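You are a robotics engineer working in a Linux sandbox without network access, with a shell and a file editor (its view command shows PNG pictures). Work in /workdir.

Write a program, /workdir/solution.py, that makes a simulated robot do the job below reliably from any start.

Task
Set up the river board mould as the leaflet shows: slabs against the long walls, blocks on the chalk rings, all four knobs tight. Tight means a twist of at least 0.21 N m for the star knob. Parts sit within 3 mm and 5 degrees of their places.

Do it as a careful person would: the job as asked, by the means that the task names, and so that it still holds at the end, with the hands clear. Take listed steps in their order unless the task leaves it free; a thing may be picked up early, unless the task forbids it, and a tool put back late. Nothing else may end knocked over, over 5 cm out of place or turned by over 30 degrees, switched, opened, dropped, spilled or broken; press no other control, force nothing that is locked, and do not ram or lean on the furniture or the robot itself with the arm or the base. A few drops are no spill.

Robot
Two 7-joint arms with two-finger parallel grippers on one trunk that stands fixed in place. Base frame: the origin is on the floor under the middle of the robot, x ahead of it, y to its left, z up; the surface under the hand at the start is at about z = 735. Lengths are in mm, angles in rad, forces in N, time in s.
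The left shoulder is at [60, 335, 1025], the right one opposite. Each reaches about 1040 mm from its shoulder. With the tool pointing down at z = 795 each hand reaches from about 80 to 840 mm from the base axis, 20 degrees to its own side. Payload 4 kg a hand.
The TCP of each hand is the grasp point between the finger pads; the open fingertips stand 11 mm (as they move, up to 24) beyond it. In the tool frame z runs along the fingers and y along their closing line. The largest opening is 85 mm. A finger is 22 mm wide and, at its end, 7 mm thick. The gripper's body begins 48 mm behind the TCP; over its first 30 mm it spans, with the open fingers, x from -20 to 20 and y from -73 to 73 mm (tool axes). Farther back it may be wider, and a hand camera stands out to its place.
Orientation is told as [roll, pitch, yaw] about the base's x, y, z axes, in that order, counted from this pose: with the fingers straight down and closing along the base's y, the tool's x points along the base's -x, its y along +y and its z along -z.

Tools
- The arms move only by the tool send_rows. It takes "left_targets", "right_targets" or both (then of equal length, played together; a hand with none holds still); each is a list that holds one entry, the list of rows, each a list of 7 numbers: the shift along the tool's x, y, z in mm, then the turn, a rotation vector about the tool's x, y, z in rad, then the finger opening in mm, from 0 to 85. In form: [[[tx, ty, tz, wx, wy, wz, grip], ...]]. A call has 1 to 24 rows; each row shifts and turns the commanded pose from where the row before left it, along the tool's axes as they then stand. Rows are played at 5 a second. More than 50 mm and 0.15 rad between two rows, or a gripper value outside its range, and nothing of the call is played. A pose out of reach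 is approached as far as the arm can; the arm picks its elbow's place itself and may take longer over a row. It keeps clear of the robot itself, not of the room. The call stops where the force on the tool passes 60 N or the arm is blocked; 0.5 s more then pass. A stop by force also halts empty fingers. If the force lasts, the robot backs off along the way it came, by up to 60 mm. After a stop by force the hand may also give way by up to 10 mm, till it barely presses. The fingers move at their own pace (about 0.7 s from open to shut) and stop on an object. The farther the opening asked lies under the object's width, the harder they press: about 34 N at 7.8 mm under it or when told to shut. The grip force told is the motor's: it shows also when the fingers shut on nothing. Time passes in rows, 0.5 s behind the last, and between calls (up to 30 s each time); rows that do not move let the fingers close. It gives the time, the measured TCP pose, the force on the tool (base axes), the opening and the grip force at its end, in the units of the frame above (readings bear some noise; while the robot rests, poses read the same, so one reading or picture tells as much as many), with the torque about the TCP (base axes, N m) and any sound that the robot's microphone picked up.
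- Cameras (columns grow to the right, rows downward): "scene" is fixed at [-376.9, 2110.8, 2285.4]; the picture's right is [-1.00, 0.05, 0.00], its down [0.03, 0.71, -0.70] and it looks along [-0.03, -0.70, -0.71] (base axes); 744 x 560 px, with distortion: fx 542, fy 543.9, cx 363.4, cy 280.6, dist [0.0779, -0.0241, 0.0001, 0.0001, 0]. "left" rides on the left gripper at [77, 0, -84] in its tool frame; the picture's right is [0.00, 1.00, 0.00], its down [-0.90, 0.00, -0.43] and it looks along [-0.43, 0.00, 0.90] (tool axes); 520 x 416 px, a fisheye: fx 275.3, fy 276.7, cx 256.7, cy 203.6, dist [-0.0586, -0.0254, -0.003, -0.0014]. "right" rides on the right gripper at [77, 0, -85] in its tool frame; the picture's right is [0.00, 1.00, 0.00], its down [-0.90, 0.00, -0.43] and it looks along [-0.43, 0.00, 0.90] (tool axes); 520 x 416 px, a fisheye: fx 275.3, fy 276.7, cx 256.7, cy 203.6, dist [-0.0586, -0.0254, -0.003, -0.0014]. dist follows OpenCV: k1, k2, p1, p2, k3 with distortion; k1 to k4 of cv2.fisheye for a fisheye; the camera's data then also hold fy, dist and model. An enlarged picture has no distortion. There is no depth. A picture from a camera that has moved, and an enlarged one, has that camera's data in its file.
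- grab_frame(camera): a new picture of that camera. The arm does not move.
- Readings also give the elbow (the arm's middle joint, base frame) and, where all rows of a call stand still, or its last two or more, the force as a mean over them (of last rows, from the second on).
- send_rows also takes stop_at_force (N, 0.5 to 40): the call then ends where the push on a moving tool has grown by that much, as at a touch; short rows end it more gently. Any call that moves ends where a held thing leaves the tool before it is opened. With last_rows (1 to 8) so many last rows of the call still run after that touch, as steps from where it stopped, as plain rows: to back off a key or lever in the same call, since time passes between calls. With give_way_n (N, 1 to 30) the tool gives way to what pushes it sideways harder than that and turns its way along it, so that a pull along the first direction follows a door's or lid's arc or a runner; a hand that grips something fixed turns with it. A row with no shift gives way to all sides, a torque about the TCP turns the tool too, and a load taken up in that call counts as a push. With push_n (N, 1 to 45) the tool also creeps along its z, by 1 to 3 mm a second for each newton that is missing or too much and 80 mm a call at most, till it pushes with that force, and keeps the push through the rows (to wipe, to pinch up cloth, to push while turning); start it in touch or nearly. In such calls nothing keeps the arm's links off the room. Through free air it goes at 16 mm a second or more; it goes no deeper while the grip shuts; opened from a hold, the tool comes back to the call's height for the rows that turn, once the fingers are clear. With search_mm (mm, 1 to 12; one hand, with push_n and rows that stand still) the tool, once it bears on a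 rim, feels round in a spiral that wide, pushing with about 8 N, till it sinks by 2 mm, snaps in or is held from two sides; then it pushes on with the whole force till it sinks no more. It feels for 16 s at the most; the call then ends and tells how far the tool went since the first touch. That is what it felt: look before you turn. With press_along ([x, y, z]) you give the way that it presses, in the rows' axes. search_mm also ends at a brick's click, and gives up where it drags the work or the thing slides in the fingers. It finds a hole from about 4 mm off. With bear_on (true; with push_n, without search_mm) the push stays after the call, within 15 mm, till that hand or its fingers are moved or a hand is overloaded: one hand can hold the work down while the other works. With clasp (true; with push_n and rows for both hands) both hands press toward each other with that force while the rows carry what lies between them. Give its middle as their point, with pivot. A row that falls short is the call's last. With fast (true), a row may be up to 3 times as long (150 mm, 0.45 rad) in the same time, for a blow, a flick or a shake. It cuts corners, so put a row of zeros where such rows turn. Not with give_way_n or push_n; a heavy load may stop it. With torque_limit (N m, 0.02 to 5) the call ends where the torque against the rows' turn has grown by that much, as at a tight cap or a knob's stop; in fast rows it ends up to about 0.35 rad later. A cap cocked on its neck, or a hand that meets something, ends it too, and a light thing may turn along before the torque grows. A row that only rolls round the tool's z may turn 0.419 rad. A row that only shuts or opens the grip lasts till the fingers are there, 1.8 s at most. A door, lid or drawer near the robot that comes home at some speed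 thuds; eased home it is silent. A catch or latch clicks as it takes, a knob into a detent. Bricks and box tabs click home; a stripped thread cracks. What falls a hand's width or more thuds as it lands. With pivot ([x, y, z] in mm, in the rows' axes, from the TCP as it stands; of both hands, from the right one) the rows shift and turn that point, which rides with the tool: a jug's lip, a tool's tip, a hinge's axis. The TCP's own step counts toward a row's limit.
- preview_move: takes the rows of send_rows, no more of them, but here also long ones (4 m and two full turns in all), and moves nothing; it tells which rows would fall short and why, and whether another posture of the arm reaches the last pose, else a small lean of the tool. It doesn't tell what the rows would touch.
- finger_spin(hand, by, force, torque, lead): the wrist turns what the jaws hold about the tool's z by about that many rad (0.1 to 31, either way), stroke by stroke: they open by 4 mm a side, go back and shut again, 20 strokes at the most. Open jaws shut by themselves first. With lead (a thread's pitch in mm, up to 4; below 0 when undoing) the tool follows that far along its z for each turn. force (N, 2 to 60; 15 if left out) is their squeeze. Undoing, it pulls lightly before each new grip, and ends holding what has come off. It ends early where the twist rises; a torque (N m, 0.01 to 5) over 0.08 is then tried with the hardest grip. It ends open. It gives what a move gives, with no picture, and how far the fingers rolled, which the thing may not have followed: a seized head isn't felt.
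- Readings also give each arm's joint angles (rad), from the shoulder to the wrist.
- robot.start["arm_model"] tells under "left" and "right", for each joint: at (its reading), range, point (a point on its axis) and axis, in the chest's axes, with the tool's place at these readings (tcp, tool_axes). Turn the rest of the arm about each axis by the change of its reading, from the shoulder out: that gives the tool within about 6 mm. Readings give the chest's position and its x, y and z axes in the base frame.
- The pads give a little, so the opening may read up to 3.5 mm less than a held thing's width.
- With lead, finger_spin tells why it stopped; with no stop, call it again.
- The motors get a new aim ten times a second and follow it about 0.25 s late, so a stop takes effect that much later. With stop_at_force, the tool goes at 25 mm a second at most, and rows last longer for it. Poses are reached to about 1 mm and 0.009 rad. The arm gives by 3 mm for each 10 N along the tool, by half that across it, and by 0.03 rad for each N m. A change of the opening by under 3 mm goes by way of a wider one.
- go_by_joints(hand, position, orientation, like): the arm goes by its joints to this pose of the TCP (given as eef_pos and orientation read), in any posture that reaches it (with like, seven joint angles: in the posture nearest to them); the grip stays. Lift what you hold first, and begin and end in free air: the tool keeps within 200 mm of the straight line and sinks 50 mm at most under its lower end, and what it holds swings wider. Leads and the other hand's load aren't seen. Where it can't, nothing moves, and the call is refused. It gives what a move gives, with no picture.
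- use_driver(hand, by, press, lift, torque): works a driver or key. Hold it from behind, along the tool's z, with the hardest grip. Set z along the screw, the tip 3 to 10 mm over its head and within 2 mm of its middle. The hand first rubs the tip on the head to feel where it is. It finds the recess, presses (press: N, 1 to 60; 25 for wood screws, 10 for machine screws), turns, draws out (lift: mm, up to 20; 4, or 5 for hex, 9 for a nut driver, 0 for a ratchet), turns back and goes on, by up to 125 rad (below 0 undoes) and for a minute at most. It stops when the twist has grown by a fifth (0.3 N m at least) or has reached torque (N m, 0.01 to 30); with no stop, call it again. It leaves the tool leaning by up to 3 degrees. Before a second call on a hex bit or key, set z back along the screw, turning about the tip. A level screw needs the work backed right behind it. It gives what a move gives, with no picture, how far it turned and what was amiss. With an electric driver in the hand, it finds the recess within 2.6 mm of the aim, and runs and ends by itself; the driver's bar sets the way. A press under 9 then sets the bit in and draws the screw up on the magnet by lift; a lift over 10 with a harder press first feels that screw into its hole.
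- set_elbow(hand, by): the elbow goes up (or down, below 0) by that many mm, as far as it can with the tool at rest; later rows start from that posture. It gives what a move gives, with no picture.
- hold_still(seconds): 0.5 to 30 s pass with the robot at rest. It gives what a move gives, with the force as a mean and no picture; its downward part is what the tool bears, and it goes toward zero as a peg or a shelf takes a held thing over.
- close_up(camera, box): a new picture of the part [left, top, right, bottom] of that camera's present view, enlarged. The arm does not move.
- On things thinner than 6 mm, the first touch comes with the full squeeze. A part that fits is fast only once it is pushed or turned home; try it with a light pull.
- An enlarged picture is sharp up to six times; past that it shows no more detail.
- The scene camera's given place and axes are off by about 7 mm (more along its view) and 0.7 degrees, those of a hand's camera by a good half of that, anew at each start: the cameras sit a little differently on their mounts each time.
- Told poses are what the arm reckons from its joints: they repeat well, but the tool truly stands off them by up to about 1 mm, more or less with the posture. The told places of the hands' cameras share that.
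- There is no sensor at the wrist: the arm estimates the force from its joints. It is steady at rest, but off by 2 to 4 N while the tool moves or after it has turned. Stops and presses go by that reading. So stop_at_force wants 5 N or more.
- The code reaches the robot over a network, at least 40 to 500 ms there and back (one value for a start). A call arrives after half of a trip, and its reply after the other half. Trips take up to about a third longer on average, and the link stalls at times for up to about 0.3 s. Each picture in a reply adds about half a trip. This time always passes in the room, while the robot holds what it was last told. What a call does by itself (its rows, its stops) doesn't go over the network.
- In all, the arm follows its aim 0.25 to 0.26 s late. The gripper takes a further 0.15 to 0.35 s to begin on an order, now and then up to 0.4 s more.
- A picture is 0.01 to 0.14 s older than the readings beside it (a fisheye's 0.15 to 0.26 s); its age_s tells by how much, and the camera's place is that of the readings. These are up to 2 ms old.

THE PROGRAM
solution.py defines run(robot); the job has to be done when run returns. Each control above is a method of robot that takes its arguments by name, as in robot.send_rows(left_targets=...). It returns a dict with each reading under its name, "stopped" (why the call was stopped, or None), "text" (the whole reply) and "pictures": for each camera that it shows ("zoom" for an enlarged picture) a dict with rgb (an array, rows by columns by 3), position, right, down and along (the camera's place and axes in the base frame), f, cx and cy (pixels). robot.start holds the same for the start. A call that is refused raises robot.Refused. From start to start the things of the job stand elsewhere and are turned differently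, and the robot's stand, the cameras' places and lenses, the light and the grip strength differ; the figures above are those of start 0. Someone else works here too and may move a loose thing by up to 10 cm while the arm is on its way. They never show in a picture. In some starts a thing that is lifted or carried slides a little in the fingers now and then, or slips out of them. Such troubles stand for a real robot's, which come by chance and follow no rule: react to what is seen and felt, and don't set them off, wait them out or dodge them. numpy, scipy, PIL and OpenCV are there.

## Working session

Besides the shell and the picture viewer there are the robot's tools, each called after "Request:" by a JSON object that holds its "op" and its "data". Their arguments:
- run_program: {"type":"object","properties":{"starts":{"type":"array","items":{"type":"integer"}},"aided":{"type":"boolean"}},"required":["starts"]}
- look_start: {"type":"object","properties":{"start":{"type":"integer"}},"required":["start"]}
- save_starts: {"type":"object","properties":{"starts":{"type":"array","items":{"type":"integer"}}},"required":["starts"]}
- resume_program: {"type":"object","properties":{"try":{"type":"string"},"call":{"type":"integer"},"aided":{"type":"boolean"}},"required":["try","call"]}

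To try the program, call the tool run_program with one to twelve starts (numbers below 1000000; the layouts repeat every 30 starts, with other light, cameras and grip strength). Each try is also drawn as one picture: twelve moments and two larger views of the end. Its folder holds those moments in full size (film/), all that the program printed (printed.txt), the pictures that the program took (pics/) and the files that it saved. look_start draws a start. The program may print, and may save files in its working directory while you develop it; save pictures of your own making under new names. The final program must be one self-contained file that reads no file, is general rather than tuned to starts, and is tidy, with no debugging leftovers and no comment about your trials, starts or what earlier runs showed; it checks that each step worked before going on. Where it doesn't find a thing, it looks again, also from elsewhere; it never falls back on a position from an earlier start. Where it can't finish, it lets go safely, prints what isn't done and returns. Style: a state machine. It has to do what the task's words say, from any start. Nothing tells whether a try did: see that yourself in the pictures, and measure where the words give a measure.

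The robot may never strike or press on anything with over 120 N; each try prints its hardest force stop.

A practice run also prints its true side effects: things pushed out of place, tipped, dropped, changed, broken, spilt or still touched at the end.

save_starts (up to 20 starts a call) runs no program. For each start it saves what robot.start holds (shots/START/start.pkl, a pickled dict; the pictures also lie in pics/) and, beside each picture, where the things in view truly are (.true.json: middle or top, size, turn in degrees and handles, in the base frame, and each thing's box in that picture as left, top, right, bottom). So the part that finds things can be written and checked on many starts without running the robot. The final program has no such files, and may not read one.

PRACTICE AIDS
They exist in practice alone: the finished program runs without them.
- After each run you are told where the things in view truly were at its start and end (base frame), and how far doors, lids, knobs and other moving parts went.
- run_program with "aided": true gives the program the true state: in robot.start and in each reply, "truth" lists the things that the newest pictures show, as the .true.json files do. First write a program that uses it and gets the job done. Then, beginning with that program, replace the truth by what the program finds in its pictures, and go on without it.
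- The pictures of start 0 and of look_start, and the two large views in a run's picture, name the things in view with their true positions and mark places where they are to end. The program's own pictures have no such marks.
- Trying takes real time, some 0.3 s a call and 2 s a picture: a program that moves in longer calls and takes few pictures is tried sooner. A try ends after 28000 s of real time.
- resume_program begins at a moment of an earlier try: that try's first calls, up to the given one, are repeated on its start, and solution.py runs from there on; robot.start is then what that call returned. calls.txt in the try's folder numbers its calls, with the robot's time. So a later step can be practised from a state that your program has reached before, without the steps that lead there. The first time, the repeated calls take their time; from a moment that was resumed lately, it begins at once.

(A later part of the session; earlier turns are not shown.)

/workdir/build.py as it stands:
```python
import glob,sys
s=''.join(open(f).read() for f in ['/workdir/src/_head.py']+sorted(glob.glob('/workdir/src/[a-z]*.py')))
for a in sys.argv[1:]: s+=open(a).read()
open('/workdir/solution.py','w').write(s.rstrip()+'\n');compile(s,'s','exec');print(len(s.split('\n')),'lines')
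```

```bash
cd /workdir; ls; ls src; wc -l src/*.py; cat src/build.py; cat src/_head.py src/a_geom.py src/b_view.py
```

```text
a.txt
b.txt
ba0.py
ba1.py
build.py
common.py
d5r.npy
dev.py
ed.py
geo.py
geo2.py
geo3.py
geo4.py
geo5.py
lay.py
lay.txt
lg.py
m2.pkl
pics
restore.py
runs
sh.py
sheet.py
shots
solution.py
src
start0
t1.py
t10.py
t11.py
t12.py
t13.py
t14.py
t15.py
t16.py
t17.py
t18.py
t2.py
t3.py
t4.py
t5.py
t6.py
t7.py
t8.py
t9.py
trace.py
x2.py
x3.py
x4.py
x5.py
x6.py
x7.py
x8.py
xb2.py
xbase.py
xr.py
_head.py
a_geom.py
b_view.py
c_edges.py
d_parts.py
e_find.py
f_arm.py
g_bench.py
h_plan.py
h_screw.py
i_job.py
   12 src/_head.py
  102 src/a_geom.py
   73 src/b_view.py
  199 src/c_edges.py
  177 src/d_parts.py
  201 src/e_find.py
  165 src/f_arm.py
  231 src/g_bench.py
  235 src/h_plan.py
   73 src/h_screw.py
  435 src/i_job.py
 1903 total
import collections
import enum
import functools
import itertools
import math

import cv2
import numpy as np
from scipy.linalg import block_diag
from scipy.spatial.transform import Rotation


# ---------------------------------------------------------------- rigid frames

EX, EY, EZ = np.eye(3)
TOOL_DOWN = np.diag([-1.0, 1.0, -1.0])
LATTICE = np.array(list(itertools.product(np.linspace(-1, 1, 5), repeat=3)))


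def turn(vector):
    """Rotation matrix of a rotation vector."""
    return Rotation.from_rotvec(np.array(vector, float)).as_matrix()


def turn_of(rot):
    return Rotation.from_matrix(rot).as_rotvec()


def about(axis, degrees):
    return turn(np.asarray(axis) * math.radians(degrees))


def frame(place=(0, 0, 0), rot=None):
    pose = np.eye(4)
    pose[:3, 3] = place
    if rot is not None:
        pose[:3, :3] = rot
    return pose


def inverse(pose):
    return frame(-pose[:3, :3].T @ pose[:3, 3], pose[:3, :3].T)


def carry(pose, points):
    return np.asarray(points, float) @ pose[:3, :3].T + pose[:3, 3]


def shifted(pose, by):
    return frame(pose[:3, 3] + by, pose[:3, :3])


def unit(vectors):
    vectors = np.asarray(vectors, float)
    return vectors / (np.linalg.norm(vectors, axis=-1, keepdims=True) + 1e-12)


def size(vector):
    return float(np.linalg.norm(vector))


def angle_between(a, b):
    return math.degrees(math.acos(np.clip(unit(a) @ unit(b), -1, 1)))


def apart(a, b):
    """The distance and the angle in degrees between two poses."""
    return size(a[:3, 3] - b[:3, 3]), math.degrees(size(turn_of(a[:3, :3].T @ b[:3, :3])))


def heading(vector):
    return math.degrees(math.atan2(vector[1], vector[0]))


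def wrapped(degrees, period=360.0):
    return (degrees + period / 2) % period - period / 2


def swing(a, b):
    """The least rotation that takes direction a to direction b."""
    return turn(unit(np.cross(a, b)) * math.radians(angle_between(a, b)))


def pointing_down(place, yaw):
    return frame(place, about(EZ, yaw) @ TOOL_DOWN)


def box_between(low, high, pose=None):
    """An oriented box: its pose and its half sizes."""
    low, high = np.minimum(low, high).astype(float), np.maximum(low, high).astype(float)
    middle = frame((low + high) / 2)
    return (middle if pose is None else pose @ middle), (high - low) / 2


def placed(boxes, pose):
    return [(pose @ middle, half) for middle, half in boxes]


def hidden_by(boxes, eye, points, margin=0.0):
    """Which of the points lie behind one of the boxes, seen from the eye."""
    hidden = np.zeros(len(points), bool)
    for middle, half in boxes:
        start = (eye - middle[:3, 3]) @ middle[:3, :3]
        way = (points - eye) @ middle[:3, :3] + 1e-9
        a, b = (-half - margin - start) / way, (half + margin - start) / way
        enter, leave = np.minimum(a, b).max(1), np.maximum(a, b).min(1)
        hidden |= (enter < leave) & (leave > 0) & (enter < 1 - 3.0 / np.linalg.norm(way, axis=1))
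    return hidden


def ramp(values, low, high):
    return np.clip((values - low) / (high - low), 0, 1)


# ---------------------------------------------------------------- pictures

class View:
    """One picture of a hand camera, with the state of that hand when it was taken."""

    def __init__(self, picture, arm):
        self.arm, self.lens = arm, {k: v for k, v in picture.items() if k != "rgb"}
        self.rgb = cv2.GaussianBlur(np.asarray(picture["rgb"], np.float32), (0, 0), 0.6)
        self.tool = told_camera(picture) @ inverse(arm.told_mount)
        self.gap = arm.gap
        self.clear = self.clear_pixels()

    @property
    def camera(self):
        return self.tool @ self.arm.mount

    @property
    def eye(self):
        return self.camera[:3, 3]

    def tint(self):
        """Red over green and blue over green as logarithms, and the brightness, all free of the camera's cast."""
        rgb = self.rgb / self.arm.white / np.percentile(self.rgb.mean(2)[self.clear > 0], 75) + 0.04
        return np.float32([np.log(rgb[..., 0] / rgb[..., 1]), np.log(rgb[..., 2] / rgb[..., 1]), rgb.mean(2)])

    def clear_pixels(self):
        """1 where the picture shows the room, 0 on its border and on the gripper."""
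        v, u = np.indices(self.rgb.shape[:2])
        clear = np.zeros(u.shape, np.uint8)
        clear[4:-4, 4:-4] = 1
        if self.lens.get("model") == "fisheye":
            clear[np.hypot(u - self.lens["cx"], v - self.lens["cy"]) > 0.92 * self.lens["f"]] = 0
        for middle, half in gripper_boxes(self.gap)[:-1]:
            points = carry(inverse(self.arm.mount) @ middle, LATTICE * (half + 1.5))
            pixels = project(self.lens, points[points[:, 2] > 5])
            cv2.fillConvexPoly(clear, cv2.convexHull(np.round(pixels).astype(np.int32)), 0)
        return clear.astype(np.float32)

    def pixels(self, points):
        return project(self.lens, carry(inverse(self.camera), points))

    def shows(self, pixels):
        return self.sample(pixels, self.clear) > 0.99

    def sample(self, pixels, image=None):
        flat = np.asarray(pixels, np.float32).reshape(-1, 2)
        count = len(flat)
        flat = np.resize(flat, (count // 1024 + 1, 1024, 2))
        image = self.rgb if image is None else image
        values = cv2.remap(image, flat, None, cv2.INTER_LINEAR, borderMode=cv2.BORDER_REPLICATE)
        return values.reshape(-1, *image.shape[2:])[:count].reshape(*pixels.shape[:-1], *image.shape[2:])


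def told_camera(picture):
    u, _, v = np.linalg.svd(np.array([picture["right"], picture["down"], picture["along"]]).T)
    return frame(picture["position"], u @ v)


def project(lens, points):
    """Pixel indices of points given in the camera's own frame."""
    x, y, z = points[..., 0], points[..., 1], points[..., 2]
    if lens.get("model") == "fisheye":
        radius = np.hypot(x, y) + 1e-9
        angle = np.minimum(np.arctan2(radius, z), 1.3)
        k, square = lens["dist"], angle * angle
        scale = angle * (1 + square * (k[0] + square * (k[1] + square * (k[2] + square * k[3])))) / radius
    else:
        scale = 1 / np.maximum(z, 1e-3)
    return np.stack([lens["cx"] - 0.5 + lens["f"] * x * scale,
                     lens["cy"] - 0.5 + lens.get("fy", lens["f"]) * y * scale], -1)

cat: src/build.py: No such file or directory
```

```bash
cd /workdir/src; cat c_edges.py d_parts.py
```

```text
# ---------------------------------------------------------------- edge models and their fit

SHARP, ROUND = 0, 1
EDGE_RADIUS = 1.0
EDGE_REDUNDANCY = 8.0


def edge_rows(points, tangents, face_a, face_b, outward, kind=SHARP, sign=0, weight=1.0):
    """Edge samples as rows. Sign is +1 where the picture is brighter outside the edge."""
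    columns = [np.broadcast_to(c, points.shape) for c in (points, tangents, face_a, face_b, outward)]
    return np.hstack(columns + [np.broadcast_to([kind, sign, weight], points.shape)])


def along_outline(outline, step):
    """Points, tangents and outward normals along an anticlockwise polygon."""
    corners = np.c_[outline, np.zeros(len(outline))]
    sides = np.roll(corners, -1, 0) - corners
    lengths = np.linalg.norm(sides, axis=1)
    counts = np.ceil(lengths / step).astype(int)
    which = np.repeat(np.arange(len(sides)), counts)
    share = np.concatenate([(np.arange(n) + 0.5) / n for n in counts])
    tangents = unit(sides[which])
    return corners[which] + sides[which] * share[:, None], tangents, np.cross(tangents, EZ)


def rim(outline, z, up, step=5.0, sign=0, weight=1.0):
    """The edge between a level face, looking up or down, and the sides under its outline."""
    points, tangents, normals = along_outline(outline, step)
    return edge_rows(points + z * EZ, tangents, up * EZ, normals, normals + up * EZ, SHARP, sign, weight)


def mark(outline, z, up, sign=0, step=5.0, weight=1.0):
    """The outline of a hole or of a printed patch in a level face."""
    points, tangents, normals = along_outline(outline, step)
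    return edge_rows(points + z * EZ, tangents, up * EZ, up * EZ, normals, SHARP, sign, weight)


def uprights(outline, low, high, step=5.0, sign=0, weight=1.0):
    """The upright edges of a prism; those of a rounded side only show as its contour."""
    corners = np.c_[outline, np.zeros(len(outline))]
    after = np.cross(unit(np.roll(corners, -1, 0) - corners), EZ)
    count = max(2, round((high - low) / step))
    heights = (low + (high - low) * (np.arange(count) + 0.5) / count)[:, None] * EZ
    return np.vstack([edge_rows(corner + heights, EZ, a, b, a + b, SHARP if a @ b < 0.5 else ROUND, sign, weight)
                      for corner, a, b in zip(corners, np.roll(after, 1, 0), after) if np.cross(a, b)[2] > 0])


def prism(outline, low, high, step=5.0):
    return np.vstack([rim(outline, high, 1, step), rim(outline, low, -1, step), uprights(outline, low, high, step)])


def surface_points(outline, low, high, step=1.2):
    """Points that cover a prism."""
    border = along_outline(outline, step)[0]
    grid = np.mgrid[border[:, 0].min():border[:, 0].max():step, border[:, 1].min():border[:, 1].max():step]
    face = [[*p, 0] for p in grid.reshape(2, -1).T if cv2.pointPolygonTest(np.float32(outline), tuple(p), False) > 0]
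    heights = np.linspace(low, high, math.ceil((high - low) / step) + 1)
    return np.vstack([border + z * EZ for z in heights] + [face + z * EZ for z in (low, high)])


def circle(radius, x=0.0, y=0.0, count=36):
    angles = np.arange(count) * 2 * np.pi / count
    return np.c_[x + radius * np.cos(angles), y + radius * np.sin(angles)]


def rectangle(x0, x1, y0, y1):
    return np.array([[x0, y0], [x1, y0], [x1, y1], [x0, y1]], float)


def visible_edges(view, edges, pose, blockers=()):
    """The edge samples that a view shows: their rows, places, tangents and search directions."""
    eye = (view.eye - pose[:3, 3]) @ pose[:3, :3]
    rays = unit(eye - edges[:, :3])
    a, b = (rays * edges[:, 6:9]).sum(1), (rays * edges[:, 9:12]).sum(1)
    edges = edges[np.where(edges[:, 15] == ROUND, a * b <= 0, np.maximum(a, b) > 0.12)]
    points = carry(pose, edges[:, :3])
    keep = view.shows(view.pixels(points))
    keep[keep] = ~hidden_by(blockers, view.eye, points[keep])
    edges, points = edges[keep], points[keep]
    tangents = edges[:, 3:6] @ pose[:3, :3].T
    across = unit(np.cross(tangents, points - view.eye))
    across *= np.where((across * (edges[:, 12:15] @ pose[:3, :3].T)).sum(1) < 0, -1, 1)[:, None]
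    return edges, points - across * rounding(edges, eye, across @ pose[:3, :3])[:, None], tangents, across


def rounding(edges, eye, across):
    """How far inward each edge shows because it is slightly rounded, as a contour or between two faces in view."""
    a, b = edges[:, 6:9], edges[:, 9:12]
    corner = ((a + b) * across).sum(1)
    contour = ((eye - edges[:, :3]) * a).sum(1) * ((eye - edges[:, :3]) * b).sum(1) < 0
    return EDGE_RADIUS * ((a * b).sum(1) < 0.5) * np.where(contour, corner - 1, 0.29 * corner)


def find_edges(view, edges, pose, reach, blockers=()):
    """Search across each visible edge sample. Gives places, directions, offsets, strengths and noise in mm."""
    edges, points, tangents, across = visible_edges(view, edges, pose, blockers)
    if not len(points):
        return points, across, np.zeros(0), np.zeros(0), np.zeros(0), edges
    pixels = view.pixels(points)
    per_mm = view.pixels(points + across) - pixels
    scale = np.linalg.norm(per_mm, axis=1)
    lengthwise = unit(view.pixels(points + tangents) - pixels)
    reach = np.maximum(reach * scale, 1.6)
    half = min(60, math.ceil(reach.max() / 0.6))
    step = reach / half
    offsets = step[:, None] * np.arange(-half - 1, half + 2)
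    line = pixels[:, None] + offsets[..., None] * unit(per_mm)[:, None]
    colours = sum(view.sample(line + side * lengthwise[:, None]) for side in (-1.2, 0, 1.2)) / 3
    slope = np.gradient(np.log(colours + 25), axis=1) / step[:, None, None]
    sign = edges[:, 16:17]
    response = np.linalg.norm(slope, axis=2) * ((sign == 0) | (sign * slope.sum(2) > 0))
    inner = response[:, 1:-1]
    peaks = (inner >= response[:, :-2]) & (inner > response[:, 2:])
    merit = peaks * np.sqrt(inner) * np.exp(-0.7 * (offsets[:, 1:-1] / reach[:, None]) ** 2)
    rows, best = np.arange(len(points)), merit.argmax(1) + 1
    strength = np.clip((response[rows, best] - 0.012) / 0.04, 0, 1) * (merit.max(1) > 0)
    found = offsets[rows, best] + step * crest_near(np.linalg.norm(np.gradient(colours, axis=1), axis=2), best)
    return points, across, found / scale, strength, np.hypot(0.45 / scale, 0.12), edges


def crest_near(profiles, index):
    """How far from an index, to a fraction, each profile has its nearest crest."""
    rows = np.arange(len(profiles))
    around = np.clip(index[:, None] + np.arange(-1, 2), 1, profiles.shape[1] - 2)
    top = around[rows, profiles[rows[:, None], around].argmax(1)]
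    before, peak, after = (profiles[rows, top + k] for k in (-1, 0, 1))
    return top - index + np.clip(0.5 * (before - after) / np.minimum(before - 2 * peak + after, -1e-9), -0.7, 0.7)


def twist_rows(points, directions, centre):
    """How far each point moves along its direction for a small shift and turn about the centre."""
    return np.hstack([directions, np.cross(points - centre, directions)])


def robust_step(rows, offsets, weights, noise, spread, prior, pull):
    """Least squares with outliers weighted down, against a prior (information matrix, wanted step)."""
    step = np.zeros(rows.shape[1])
    for tolerance in (spread, spread / 2, spread / 3, spread / 4):
        misfit = (offsets - rows @ step) / np.maximum(noise, tolerance)
        weighted = rows.T * (weights / noise ** 2 / (1 + misfit ** 2) ** 2)
        step = np.linalg.solve(weighted @ rows + prior, weighted @ offsets + prior @ pull)
    return step


def stiffness(shift, tilt, axes=np.eye(3)):
    """A prior from the play in mm and degrees along and about the given axes."""
    play = np.r_[np.broadcast_to(shift, 3), np.radians(np.broadcast_to(tilt, 3))]
    both = np.kron(np.eye(2), axes)
    return both @ np.diag(EDGE_REDUNDANCY / play ** 2) @ both.T


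def fit_pose(edges, pose, views, reaches, prior, blockers=()):
    """Move a model onto its edges in the views. Gives the pose and the share of its edges that were found."""
    anchor = pose
    if not views:
        return pose, 0.0
    for reach in reaches:
        found = [find_edges(view, edges, pose, reach, blockers) for view in views]
        points, across, offsets, strength, noise, rows = (np.concatenate(part) for part in zip(*found))
        if len(points) < 8:
            return pose, 0.0
        pull = np.r_[anchor[:3, 3] - pose[:3, 3], turn_of(anchor[:3, :3] @ pose[:3, :3].T)]
        terms = twist_rows(points, across, pose[:3, 3])
        step = robust_step(terms, offsets, strength * rows[:, 17], noise, reach, prior, pull)
        pose = frame(pose[:3, 3] + step[:3], turn(step[3:]) @ pose[:3, :3])
    return pose, share_found(offsets - terms @ step, strength, noise, rows)


def edges_as_seen(edges, pose, view, blockers):
    """The edges that a view shows of a model at a known pose, each moved to where it shows."""
    _, across, offsets, strength, _, rows = find_edges(view, edges, pose, 1.5, blockers)
    rows[:, :3] += across * offsets[:, None] @ pose[:3, :3]
    return rows[strength > 0.5]


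def fit_mount(arm, edges, pose, views, reaches):
    """Fit the camera's place on the hand together with the pose of a level model that all the views show."""
    prior = block_diag(stiffness(5.0, 0.5), stiffness([20, 20, 0.05], [0.02, 0.02, 5]))
    for reach in reaches:
        terms, found = [], []
        for view in views:
            points, across, *rest = find_edges(view, edges, pose, reach)
            on_hand = -twist_rows(points, across, view.eye) @ np.kron(np.eye(2), view.camera[:3, :3])
            terms.append(np.hstack([on_hand, twist_rows(points, across, pose[:3, 3])]))
            found.append(rest)
        offsets, strength, noise, rows = (np.concatenate(part) for part in zip(*found))
        back = inverse(arm.mount) @ arm.told_mount
        pull = np.r_[back[:3, 3], turn_of(back[:3, :3]), 0, 0, PLATE_Z - pose[2, 3], turn_of(swing(pose[:3, 2], EZ))]
        step = robust_step(np.vstack(terms), offsets, strength * rows[:, 17], np.hypot(noise, 0.25), reach, prior, pull)
        arm.mount = arm.mount @ frame(step[:3], turn(step[3:6]))
        pose = frame(pose[:3, 3] + step[6:9], turn(step[9:]) @ pose[:3, :3])
    return pose, share_found(offsets - np.vstack(terms) @ step, strength, noise, rows)


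def share_found(misfit, strength, noise, rows):
    close = np.exp(-0.5 * (misfit / (0.25 + 1.3 * noise)) ** 2)
    return float((close * strength) @ rows[:, 17] / rows[:, 17].sum())


# ---------------------------------------------------------------- the kit and the gripper, in mm

TABLE_Z, BOARD_Z, PLATE_Z = 735.0, 753.0, 769.0
STUD_X, STUD_Y, STUD_HEIGHT = 68.0, 55.0, 61.0
STUDS = [(sx * STUD_X, sy * STUD_Y) for sy in (-1, 1) for sx in (-1, 1)]
GROOVE_Y, RECESS_Y, RECESS_DEPTH = 108.0, -152.0, 3.0
PLATE_OUTLINE, PLATE_MIDDLE = rectangle(-85, 85, -175, 135), np.array([0.0, -20.0, 0.0])
BOARD_OUTLINE = rectangle(-165, 165, -375, 375)
TUB_LENGTH, TUB_WIDTH, TUB_Z, CLOTH_Z = 310.0, 240.0, 820.0, 765.0
SLAB_BACK, RING_Y = -23.0, -5.0
LIVE_EDGE = [(100, 15.3), (90, 17.5), (80, 19.3), (70, 20.7), (60, 21.3), (50, 21.5), (40, 22.3), (30, 24.0),
             (20, 25.3), (10, 25.3), (0, 24.0), (-10, 21.0), (-20, 17.0), (-30, 14.3), (-40, 14.0), (-50, 14.7),
             (-60, 15.3), (-80, 15.5), (-100, 15.3)]
FINGER_THICKNESS = 14.0


def tip_reach(gap):
    """How far the fingertips stand beyond the TCP at an opening."""
    return min(24.3, math.sqrt(56.9 ** 2 - (gap / 2 - 5.4) ** 2) - 32.1)


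def gripper_boxes(gap):
    """The gripper, the wrist and the camera as boxes in the tool frame; the first four are the fingers."""
    tip, half = tip_reach(gap), gap / 2
    sided = [([-11, half, tip - 38], [11, half + 7.5, tip]),
             ([-9, half + 7, tip - 38], [9, half + FINGER_THICKNESS, tip - 5]),
             ([-19.5, half, tip - 56], [19.5, half + 16, tip - 38]),
             ([-14, half + 10, tip - 56], [14, half + 28, tip - 38]),
             ([-19.5, min(half, 8), -90], [19.5, 61 + 0.15 * gap, tip - 56])]
    boxes = [box_between(np.multiply(low, [1, s, 1]), np.multiply(high, [1, s, 1]))
             for low, high in sided for s in (-1, 1)]
    return boxes + [box_between([-32, -42, -100], [32, 42, -64]), box_between([-46, -46, -300], [46, 46, -100])]


@functools.lru_cache(None)
def gripper_points(gap):
    """Points on the gripper, its wrist and its camera; all but the fingers are taken a little larger."""
    points = []
    for index, (middle, half) in enumerate(gripper_boxes(gap) + [box_between([40, -16, -118], [100, 16, -74])]):
        half = half + (0 if index < 4 else 2)
        step = 3 if index < 4 else 5 if index < 10 else 12
        grid = np.stack(np.meshgrid(*[np.linspace(-h, h, math.ceil(2 * h / step) + 1) for h in half]), -1).reshape(-1, 3)
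        points.append(carry(middle, grid[np.isclose(np.abs(grid), half).any(1)]))
    return np.vstack(points)


def plate_edges(studs_from=3.0):
    studs = [uprights(circle(2.8, x, y), studs_from, STUD_HEIGHT - 3, 2.5) for x, y in STUDS]
    return np.vstack([rim(PLATE_OUTLINE, 0, 1, 8, sign=-1), mark(circle(17, 0, RECESS_Y), 0, 1, sign=1)] + studs)


def long_wall_marks():
    return [mark(circle(4, x, 0, 16), 20 * up, up, weight=2) for x in (-STUD_Y, STUD_Y) for up in (-1, 1)]


def slab_marks():
    return [mark(circle(radius, x, RING_Y), 11, 1, sign)
            for x in (-STUD_Y, STUD_Y) for radius, sign in ((13.0, 1), (14.3, -1))]


def bar_marks():
    return [mark(circle(4.3, x, 0, 20), 5 * up, up, sign=1) for x in (-STUD_X, STUD_X) for up in (-1, 1)]


def knob_marks():
    return [mark(circle(6.8), 10, 1, sign=-1, weight=2), mark(circle(3.2, count=16), 10, 1, sign=1, weight=2),
            mark(circle(3.2, count=16), -10, -1, sign=1)]


def level_marks():
    return [mark(circle(3.7, count=16), 7.5, 1, sign=-1), mark(circle(7.2), 7.5, 1, sign=-1),
            mark(circle(7.7), 7.5, 1, sign=1)]


def grooved_outline():
    notches = [(sx * x, y) for sx in (1, -1) for x, y in [(115, 8), (115, 3), (101, 3), (101, 8)][::sx]]
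    return np.array([(-125, -8), (125, -8), (125, 8)] + notches + [(-125, 8)], float)


def star_outline():
    angles = np.arange(72) * np.pi / 36
    radii = 14.6 + 1.3 * np.cos(6 * angles)
    return np.c_[radii * np.cos(angles), radii * np.sin(angles)]


def tub_outline(length, width, corner=30.0):
    arc = circle(corner, count=24)
    return arc + np.sign(arc + 1e-3 * np.roll(arc, -1, 0)) * [length / 2 - corner, width / 2 - corner]


def tub_edges():
    return np.vstack([mark(tub_outline(TUB_LENGTH - 7, TUB_WIDTH - 7, 26), 0, 1, 1, 8),
                      mark(tub_outline(TUB_LENGTH, TUB_WIDTH), 0, 1, -1, 8)])


def is_red(red, blue, light):
    return ramp(red + blue / 2, 0.2, 0.38)


def is_walnut(red, blue, light):
    return ramp(red + blue / 2, 0.04, 0.1) * ramp(red + blue / 2, 0.42, 0.3)


def is_blue(red, blue, light):
    return ramp(blue - red, 0.3, 0.6)


def is_green(red, blue, light):
    return ramp(blue, -0.25, -0.5) * ramp(red, 0, -0.08)


def is_pine(red, blue, light):
    return ramp(red - blue, 0.14, 0.24) * ramp(np.abs(red + blue / 2), 0.12, 0.06)


def is_grey(red, blue, light):
    return ramp(np.abs(red) + np.abs(blue), 0.28, 0.14)


def is_black(red, blue, light):
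    brass = ramp(blue, -0.3, -0.45) * ramp(red, -0.03, 0.05)
    dark = ramp(light - 0.8 * np.minimum(blue, 0), 0.8, 0.4)
    return np.maximum(brass, dark * ramp(np.abs(red) + np.maximum(blue, 0), 0.26, 0.16))


class Kind:
    """A sort of part: prisms (outline, low, high) with marks on them, and a colour.

    It looks the same after a turn of `period` degrees, and the fingers reach down its sides by one of `depths`.
    """

    def __init__(self, name, prisms, colour, marks, period, depths):
        self.name, self.colour, self.depths = name, colour, depths
        self.spins = range(0, 360, period)
        self.cloud = np.vstack([surface_points(*layer) for layer in prisms])
        low, high = self.cloud.min(0), self.cloud.max(0)
        self.length, self.width, self.height = np.round(high - low, 1)
        self.hull = (low + high) / 2 + LATTICE * (high - low) / 2
        self.round = self.length < 40
        step = 1.5 if self.round else 4.0
        self.edges = np.vstack([prism(*layer, step) for layer in prisms] + list(marks))
        self.box = box_between(low * 0.8, high * 0.8) if self.round else box_between(low, high)

    def span(self, offset):
        """Where the two pads meet the part when they close across it this far from its middle."""
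        across = self.cloud[np.abs(self.cloud[:, 0] - offset) < 11, 1]
        return across.min(), across.max()


LONG_WALL = Kind("long wall", [(grooved_outline(), -20, 20)], is_red, long_wall_marks(), 360, (27,))
SHORT_WALL = Kind("short wall", [(rectangle(-64, 64, -6, 6), -20, 20)], is_red, (), 180, (27,))
SLAB = Kind("slab", [(np.array([(-100, SLAB_BACK), (100, SLAB_BACK)] + LIVE_EDGE), -11, 11)], is_walnut,
            slab_marks(), 360, (14, 8))
BLOCK = Kind("block", [(circle(12, count=48), -9, 9)], is_blue, (), 15, (13,))
BAR = Kind("clamp bar", [(rectangle(-86, 86, -12, 12), -5, 5)], is_grey, bar_marks(), 180, (8,))
KNOB = Kind("knob", [(star_outline(), -0.5, 9.5), (circle(9), -10, -1)], is_black, knob_marks(), 15, (13,))
LEVEL = Kind("spirit level", [(circle(16, count=48), -7.5, 7)], is_green, level_marks(), 15, (10,))
KIT = {LONG_WALL: 2, SHORT_WALL: 2, SLAB: 2, BLOCK: 4, BAR: 2, KNOB: 4, LEVEL: 1}


class Slot:
    """A place that the leaflet shows, in the plate's frame. What guides the part in rises `entry` above it."""

    def __init__(self, name, kind, place, yaw, entry):
        self.name, self.kind, self.entry = f"{name} {kind.name}".strip(), kind, entry
        self.pose = frame(place, about(EZ, yaw))


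SIDES, ENDS = {"near": -1, "far": 1}, {"right": -1, "left": 1}
CORNERS = {f"{side} {end}": (x, y) for side, x in SIDES.items() for end, y in ENDS.items()}
LEAFLET = ([Slot(name, LONG_WALL, (STUD_X * x, 0, 20), 90 * x, STUD_HEIGHT) for name, x in SIDES.items()]
           + [Slot(name, SHORT_WALL, (0, GROOVE_Y * y, 20), 0, 40) for name, y in ENDS.items()]
           + [Slot(name, SLAB, (37 * x, 0, 11), 90 * x, 40) for name, x in SIDES.items()]
           + [Slot(name, BLOCK, (42 * x, STUD_Y * y, 31), 0, 0) for name, (x, y) in CORNERS.items()]
           + [Slot(name, BAR, (0, STUD_Y * y, 45), 0, 21) for name, y in ENDS.items()]
           + [Slot(name, KNOB, (STUD_X * x, STUD_Y * y, 60), 0, 11) for name, (x, y) in CORNERS.items()]
           + [Slot("", LEVEL, (0, RECESS_Y, 7.5 - RECESS_DEPTH), 0, RECESS_DEPTH)])
```

```bash
cd /workdir/src; cat e_find.py f_arm.py
```

```text
# ---------------------------------------------------------------- finding things in pictures

class Chart:
    """A level grid over a part of the table, onto which pictures are laid."""

    def __init__(self, views, low, high, cell):
        self.views, self.cell = views, cell
        self.xy = np.stack(np.meshgrid(np.arange(low[0], high[0], cell), np.arange(low[1], high[1], cell),
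                                       indexing="ij"), -1)

    def layers(self, images, z, slant=1.35):
        """The images as they fall on the level z, and where each of them tells something."""
        points = np.dstack([self.xy, np.full(self.xy.shape[:2], z)])
        layers, seen = [], []
        for view, image in zip(self.views, images):
            pixels = view.pixels(points)
            layers.append(view.sample(pixels, image))
            seen.append(view.shows(pixels) & (np.linalg.norm(self.xy - view.eye[:2], axis=2) < slant * (view.eye[2] - z)))
        return np.array(layers), np.array(seen)

    def coloured(self, colour, z):
        """How well the pictures agree that something of this colour lies at the level z."""
        return agreed(*self.layers([colour(*view.tint) for view in self.views], z))

    def stencil(self, length, width, yaw, band):
        """A turned rectangle (with no width, a disc) and the band round it, each summing to one."""
        reach = math.ceil((math.hypot(length, width) / 2 + 1.5 * band) / self.cell)
        offsets = np.moveaxis(np.mgrid[-reach:reach + 1, -reach:reach + 1], 0, -1) * self.cell @ about(EZ, yaw)[:2, :2]
        out = (np.abs(offsets) - [length / 2, width / 2]).max(2) if width else np.linalg.norm(offsets, axis=2) - length / 2
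        inside = np.clip(0.5 - out / self.cell, 0, 1)
        around = np.clip(0.5 - (out - band) / self.cell, 0, 1) - inside
        return np.float32(inside / inside.sum()), np.float32(around / around.sum())

    def peaks(self, score, least, apart):
        """The cells where the score is highest within a distance, best first."""
        tops = (score > least) & (score >= cv2.dilate(score, np.ones([2 * round(apart / self.cell) + 1] * 2, np.uint8)))
        return sorted(map(tuple, np.argwhere(tops)), key=lambda cell: -score[cell])

    def patches(self, image, length, width, least, band=8.0):
        """Where a patch of this size stands out in the image: score, place and yaw, best first."""
        yaws = np.arange(0, 180, math.degrees(min(0.1, 12 / length))) if width else [0.0]
        scores = np.array([spread_over(image, np.subtract(*self.stencil(length, width, yaw, band))) for yaw in yaws])
        score, best = scores.max(0), scores.argmax(0)
        return [(score[cell], self.xy[cell], yaws[best[cell]]) for cell in self.peaks(score, least, 12)]


def agreed(layers, seen):
    count = seen.sum(0)
    mean = (layers * seen).sum(0) / np.maximum(count, 1)
    return np.float32((mean + np.where(seen, layers, 1).min(0) * (count > 0)) / 2)


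def spread_over(image, stencil):
    return cv2.filter2D(np.float32(image), -1, stencil, borderType=cv2.BORDER_CONSTANT)


def spot_plate(views):
    """The pose of the white plate on the wooden board, roughly, or None."""
    chart = Chart(views, (150, -550), (950, 550), 5.0)
    warmth = [np.log((view.rgb[..., 0] + 10) / (view.rgb[..., 2] + 10)) for view in views]
    layers, seen = chart.layers(warmth, PLATE_Z, 3.0)
    layers -= np.array([np.percentile(layer[where], 30) for layer, where in zip(layers, seen)])[:, None, None]
    share = seen / np.maximum(seen.sum(0), 1)
    white = (np.exp(-(layers / 0.17) ** 2) * share).sum(0) + 0.6 * ~seen.any(0)
    wood = (np.exp(-((layers - 0.42) / 0.2) ** 2) * share).sum(0)
    best, pose = 0.12, None
    for yaw in np.arange(-90, 90, 3.0):
        inside, around = chart.stencil(170, 310, yaw, 20)
        score = spread_over(white, inside) ** 3 * spread_over(wood, around)
        cell = np.unravel_index(score.argmax(), score.shape)
        if score[cell] > best:
            best, pose = score[cell], frame([*chart.xy[cell], PLATE_Z], about(EZ, yaw)) @ frame(-PLATE_MIDDLE)
    return pose


def fit_camera(arm, plate, views):
    """Set the arm's camera mount and white balance from views of the plate. Gives the plate's pose and the fit."""
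    fits = []
    for shift in ((0, 0, 0), (0, 12, 0), (0, -12, 0), (10, 0, 0), (-10, 0, 0)):
        arm.mount = arm.told_mount
        pose, _ = fit_mount(arm, rim(PLATE_OUTLINE, 0, 1, 8, sign=-1), plate @ frame(shift), views, (12, 10, 8, 6, 4, 3, 2))
        fits.append((*fit_mount(arm, plate_edges(), pose, views, (2, 1.5, 1.5, 1, 1, 1)), arm.mount))
        if fits[-1][1] > 0.85:
            break
    pose, quality, arm.mount = max(fits, key=lambda fit: fit[1])
    for view in views:
        view.clear = view.clear_pixels()
    arm.white = white_of(views, pose)
    return pose, quality


def white_of(views, plate):
    """The colour that the white plate has in these views."""
    points = carry(plate, [[x, y, 0] for x in range(-50, 51, 10) for y in range(-120, 121, 10)])
    colours = np.vstack([view.sample(view.pixels(points))[view.shows(view.pixels(points))] for view in views])
    colours = colours[colours.max(1) <= max(245, np.percentile(colours.max(1), 10))]
    return np.median(colours / colours.mean(1, keepdims=True), 0)


def best_views(views, place, count=5):
    """The views that show a place from nearest and most steeply."""
    showing = [view for view in views if view.shows(view.pixels(place[None]))[0]]
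    return sorted(showing, key=lambda view: size(view.eye - place) ** 2 / (view.eye[2] - place[2]))[:count]


def colour_match(kind, pose, views, blockers=()):
    """The share of a part's upper side that has its colour in the views."""
    points = carry(pose, kind.cloud[::len(kind.cloud) // 150] * 0.75)
    shares = []
    for view in views:
        pixels = view.pixels(points)
        clear = view.shows(pixels) & ~hidden_by(blockers, view.eye, points)
        shares.append(kind.colour(*view.sample(pixels[clear], np.dstack(view.tint)).T))
    shares = np.concatenate(shares + [[]])
    return float(shares.mean()) if len(shares) else 0.0


def bar_guesses(chart):
    """Poses of bars from pairs of dark holes in bright grey."""
    levels = np.arange(TABLE_Z + 10, PLATE_Z + 16, 6.0)
    around = chart.stencil(13, 0, 0, 3)[1]
    ring = np.uint8(around > around.max() / 2)
    scores = []
    for z in levels:
        light, seen = chart.layers([cv2.GaussianBlur(view.tint[2], (0, 0), 1) for view in chart.views], z, 1.0)
        contrast = np.array([np.clip(1 - (layer + 0.1) / (cv2.erode(layer, ring) + 0.1), 0, 1) for layer in light])
        scores.append(agreed(contrast, seen) * ramp(spread_over(chart.coloured(is_grey, z), around), 0.4, 0.8))
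    score, best = np.max(scores, 0), np.argmax(scores, 0)
    holes = [(score[cell], np.r_[chart.xy[cell], levels[best[cell]]]) for cell in chart.peaks(score, 0.1, 8)[:30]]
    pairs = [(min(s, t), a, b) for (s, a), (t, b) in itertools.combinations(holes, 2) if abs(size(a - b) - 2 * STUD_X) < 7]
    return [frame((a + b) / 2 - BAR.height / 2 * EZ, swing(unit((a - b) * [1, 1, 0]), a - b) @ about(EZ, heading(a - b)))
            for _, a, b in sorted(pairs, key=lambda pair: -pair[0])[:6]]


def guesses(kind, chart):
    """Rough poses at which an upright part of this kind may lie, best first."""
    if kind is BAR:
        return bar_guesses(chart)
    found = []
    length, width = (kind.length - 2, 0) if kind.round else (kind.length, min(kind.width, 42))
    for floor in (BOARD_Z, TABLE_Z + 3, PLATE_Z + 10):
        image = chart.coloured(kind.colour, floor + kind.height - (4 if kind.round else 0))
        found += [(score, frame([*xy, floor + kind.height / 2], about(EZ, yaw)))
                  for score, xy, yaw in chart.patches(image, length, width, 0.15 if kind is KNOB else 0.3)[:KIT[kind] + 4]]
    return [pose for _, pose in sorted(found, key=lambda entry: -entry[0])]


def best_fit(kind, starts, views, blockers, prior, reach=6.0, edges=None):
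    """Fit a part from several first guesses. Gives the best pose and how well edges and colour agree with it."""
    edges = kind.edges if edges is None else edges
    rough = [fit_pose(edges, start, views, reach * np.array([1, 0.7, 0.45, 0.3]), prior, blockers) for start in starts]
    rough.sort(key=lambda fit: -fit[1] * (0.3 + colour_match(kind, fit[0], views, blockers)))
    fine = [fit_pose(edges, pose, views, (1.5, 1.0, 1.0), prior, blockers) for pose, _ in rough[:3]]
    rated = [(pose, share * ramp(colour_match(kind, pose, views, blockers), 0.2, 0.6)) for pose, share in fine]
    return max(rated, key=lambda fit: fit[1])


def grooves_sorted(kind, pose, views):
    """The pose, turned end for end if it is a long wall's and the views show the grooves on its other side."""
    if kind is not LONG_WALL:
        return pose
    x, y, z = kind.edges[:, :3].T
    grooves = kind.edges[(np.abs(np.abs(x) - GROOVE_Y) < 7.1) & (y > 2) & (y < 7.9) & (z > 19.9)]
    ways = spun(pose, 0, 180)
    this, other = (fit_pose(grooves, way, views, (1.5, 1.0), stiffness(0.3, 0.01))[1] for way in ways)
    return ways[other > this + 0.15]


def spun(pose, *angles):
    return [pose @ frame(rot=about(EZ, angle)) for angle in angles]


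def upright_starts(kind, guess):
    return spun(guess, *{SLAB: (0, 180), KNOB: (0, 20, 40)}.get(kind, (0,)))


def tipped_starts(kind, place):
    """Poses of a round part that lies on its rim."""
    return [frame(place + 15 * EZ, about(EZ, yaw) @ about(EY, tilt) @ about(EZ, spin))
            for yaw in range(0, 360, 30) for tilt in (90, 55) for spin in ((0, 30) if kind is KNOB else (0,))]


def regions(chart, image, least_area):
    """The enclosing rectangles (pose, length, width) of the large connected regions of an image, largest first."""
    mask = cv2.morphologyEx(np.uint8(image > 0.4), cv2.MORPH_OPEN, np.ones((3, 3), np.uint8))
    outlines = cv2.findContours(mask, cv2.RETR_EXTERNAL, cv2.CHAIN_APPROX_NONE)[0]
    found = []
    for outline in sorted(outlines, key=cv2.contourArea, reverse=True):
        if cv2.contourArea(outline) * chart.cell ** 2 > least_area:
            middle, sides, yaw = cv2.minAreaRect(np.float32(chart.xy[outline[:, 0, 1], outline[:, 0, 0]]))
            found.append((frame([*middle, 0], about(EZ, yaw)), *sides))
    return found


def slide_onto(edges, starts, views, reach):
    """Fit a level outline from several first guesses. Gives the best pose and the share of edges found."""
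    prior = stiffness([50, 50, 0.05], [0.01, 0.01, 20])
    return max((fit_pose(edges, start, views, reach * np.array([1, 0.7, 0.5, 0.3, 0.2, 0.12]), prior)
                for start in starts), key=lambda fit: fit[1])


# ---------------------------------------------------------------- the arms

UPPER_ARM, FOREARM, HAND_LENGTH = 421.0, 314.0, 309.5


class Setback(Exception):
    """A step did not go as planned."""


class Arm:
    """One arm with its gripper and camera. It keeps both the measured pose (tool) and the commanded one (aim)."""

    def __init__(self, robot, side):
        self.robot, self.side, self.sign = robot, side, 1 if side == "left" else -1
        self.shoulder = np.array([60.0, 330.0 * self.sign, 1025.0])
        self.read(robot.start)
        self.aim, self.opening = self.tool, min(85.0, self.gap)
        picture = robot.start["pictures"][side]
        self.lens = {k: v for k, v in picture.items() if k != "rgb"}
        self.mount = self.told_mount = inverse(self.tool) @ told_camera(picture)
        self.white, self.strength = np.ones(3), 34.0

    def read(self, reply):
        rot = Rotation.from_euler("xyz", reply[self.side + "_orientation"]).as_matrix()
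        self.tool = frame(reply[self.side + "_eef_pos"], rot @ TOOL_DOWN)
        self.gap = reply[self.side + "_finger_gap"]
        self.squeeze = reply[self.side + "_grasp_force"]
        self.elbow = np.array(reply[self.side + "_elbow"])
        self.roll = reply[self.side + "_joint angles"][6]
        self.stopped, self.report = reply.get("stopped"), reply.get("text", "")

    def to_wrist(self, pose):
        return pose[:3, 3] - HAND_LENGTH * pose[:3, 2] - self.shoulder

    def strain(self, pose):
        """How near the joints come to their ends at a pose, with the elbow up: 0 at ease, infinite out of reach."""
        x, y, z = self.to_wrist(pose)
        span = math.hypot(x, y, z)
        if not 255 < span < 731 or pose[1, 3] * self.sign < -240:
            return math.inf
        rise = math.asin(z / span)
        upper = rise + math.acos((span ** 2 + UPPER_ARM ** 2 - FOREARM ** 2) / (2 * span * UPPER_ARM))
        lower = rise - math.acos((span ** 2 + FOREARM ** 2 - UPPER_ARM ** 2) / (2 * span * FOREARM))
        ahead, left = np.array([[x, y, 0], [-y, x, 0]]) / math.hypot(x, y)
        forearm = math.cos(lower) * ahead + math.sin(lower) * EZ
        along = forearm @ pose[:3, :3]
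        folded = (math.sin(lower) * ahead - math.cos(lower) * EZ) @ pose[:3, 2]
        roll = abs(math.atan2(along[1], along[0]))
        margins = ((731 - span) / 30, (span - 255) / 30, (1.53 - upper) / 0.2, (folded - 0.15) / 0.25,
                   (1.95 - math.acos(np.clip(along[2], -1, 1))) / 0.25, (2.88 - roll) / 0.7)
        return math.inf if min(margins) < 0 else sum(2 * max(0, 1 - margin) ** 2 for margin in margins)

    def rows_along(self, poses, openings):
        steps = [inverse(a) @ b for a, b in zip([self.aim] + poses, poses)]
        return [[*np.round(step[:3, 3], 4).tolist(), *np.round(turn_of(step[:3, :3]), 6).tolist(), float(opening)]
                for step, opening in zip(steps, openings)]

    def play(self, poses, openings=None, **options):
        """Run through the poses, a row each. False if the arm was stopped on the way."""
        openings = openings or [self.opening] * len(poses)
        for first in range(0, len(poses), 24):
            batch, grips = poses[first:first + 24], openings[first:first + 24]
            self.read(self.robot.send_rows(**{self.side + "_targets": [self.rows_along(batch, grips)]}, **options))
            self.opening = grips[-1]
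            if "out of reach" in self.report:
                self.aim = self.tool
                raise Setback("a pose was out of reach")
            if "push_n" in options or "now the measured one" in self.report:
                self.aim = self.tool
            else:
                self.aim = nearest_on([self.aim] + batch, self.tool) if self.stopped else batch[-1]
            if self.stopped:
                return False
        return True

    def unwound(self, pose, near=None):
        """A pose as a yaw and a lean; the yaw is counted on the turn that the wrist allows, or near a given one."""
        yaw = heading(-swing(pose[:3, 2], -EZ) @ pose[:3, 0])
        near = self.middle_yaw(pose) if near is None else near
        return near + wrapped(yaw - near), turn_of((about(EZ, yaw) @ TOOL_DOWN).T @ pose[:3, :3])

    def middle_yaw(self, pose):
        return heading(self.to_wrist(pose)) + 180.0 * self.sign

    def path(self, goals, step):
        """Poses along straight lines through the goals, eased at each of them."""
        poses = [self.aim]
        yaw_a, lean_a = self.unwound(self.aim, self.middle_yaw(self.aim) - self.sign * math.degrees(self.roll))
        for goal in goals:
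            start, (yaw_b, lean_b) = poses[-1][:3, 3], self.unwound(goal, yaw_a)
            if abs(yaw_b - yaw_a) > 10:
                yaw_b = self.unwound(goal)[0]
            swept = math.radians(abs(yaw_b - yaw_a)) + size(lean_b - lean_a)
            count = int(max(size(goal[:3, 3] - start) / step, swept / 0.146)) + 1
            speeds = np.r_[0.5, np.ones(count - 1), 0.5] if count > 1 or step > 20 else np.ones(1)
            poses += [frame(start + u * (goal[:3, 3] - start),
                            about(EZ, yaw_a + u * (yaw_b - yaw_a)) @ TOOL_DOWN @ turn(lean_a + u * (lean_b - lean_a)))
                      for u in np.cumsum(np.r_[speeds, [0] * (goal is not goals[-1])]) / speeds.sum()]
            yaw_a, lean_a = yaw_b, lean_b
        return poses[1:]

    def move(self, *goals, step=46.0, rest=0, **options):
        poses = self.path(goals, step)
        return self.play(poses + poses[-1:] * rest, **options)

    def go(self, *goals, **options):
        """A move through free air, which nothing should stop."""
        if not self.move(*goals, **options):
            raise Setback("the arm was stopped on its way")
        if size(self.tool[:3, 3] - self.aim[:3, 3]) > 2.5:
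            self.aim = self.tool

    def settle(self, goal):
        """Go to a pose nearby, and once more if the readings show the hand off it by more than its usual play."""
        self.go(goal, step=12)
        distance, angle = apart(self.tool, goal)
        if distance > 1.3 or angle > 0.8:
            self.aim = self.tool
            self.go(goal, step=12)

    def sink(self, *stages, force=10.0):
        """Go straight down in stages of (distance, step) until a touch. True if nothing was touched."""
        steps = [distance / count for distance, step in stages if distance > 0
                 for count in [math.ceil(distance / step)] for _ in range(count)]
        return self.play([shifted(self.aim, -depth * EZ) for depth in np.cumsum(steps)], stop_at_force=force)

    def press(self, poses, force, **options):
        """Run through the poses while pressing straight down."""
        return self.play(poses, push_n=force, press_along=(-self.aim[2, :3]).round(4).tolist(), **options)

    def grip(self, opening, rest=0):
        self.opening = float(np.clip(opening, 0, 85))
        return self.play([self.aim] * (1 + rest))

    def raise_elbow(self):
        """Bring the elbow back on top if it has drifted to a side."""
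        sideways = unit(np.cross(EZ, self.to_wrist(self.tool)))
        if abs((self.elbow - self.shoulder) @ sideways) > 140:
            self.read(self.robot.set_elbow(hand=self.side, by=200))
            self.aim = self.tool

    def look(self, at=None, radius=None):
        """A new picture, enlarged round a place where that shows it better."""
        if at is not None:
            point = carry(inverse(self.tool @ self.mount), at)
            middle, half = project(self.lens, point), max(44.0, self.lens["f"] * math.atan2(radius, size(point)))
            low, high = np.maximum(middle - half, 0), np.minimum(middle + half, (520, 416))
            if half < 150 and (high - low).min() > half:
                reply = self.robot.close_up(camera=self.side, box=[int(v) for v in (*low, *high)])
                return View(reply["pictures"]["zoom"], self)
        return View(self.robot.grab_frame(camera=self.side)["pictures"][self.side], self)


def nearest_on(poses, tool):
    """The pose on a path that comes nearest to the tool's."""
    best = (math.inf, tool)
    for a, b in zip(poses, poses[1:]):
        way = np.r_[b[:3, 3] - a[:3, 3], 100 * turn_of(b[:3, :3] @ a[:3, :3].T)]
        gone = np.r_[tool[:3, 3] - a[:3, 3], 100 * turn_of(tool[:3, :3] @ a[:3, :3].T)]
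        part = way * np.clip(gone @ way / (way @ way + 1e-9), 0, 1)
        if size(gone - part) < best[0]:
            best = (size(gone - part), frame(a[:3, 3] + part[:3], turn(part[3:] / 100) @ a[:3, :3]))
    return best[1]
```

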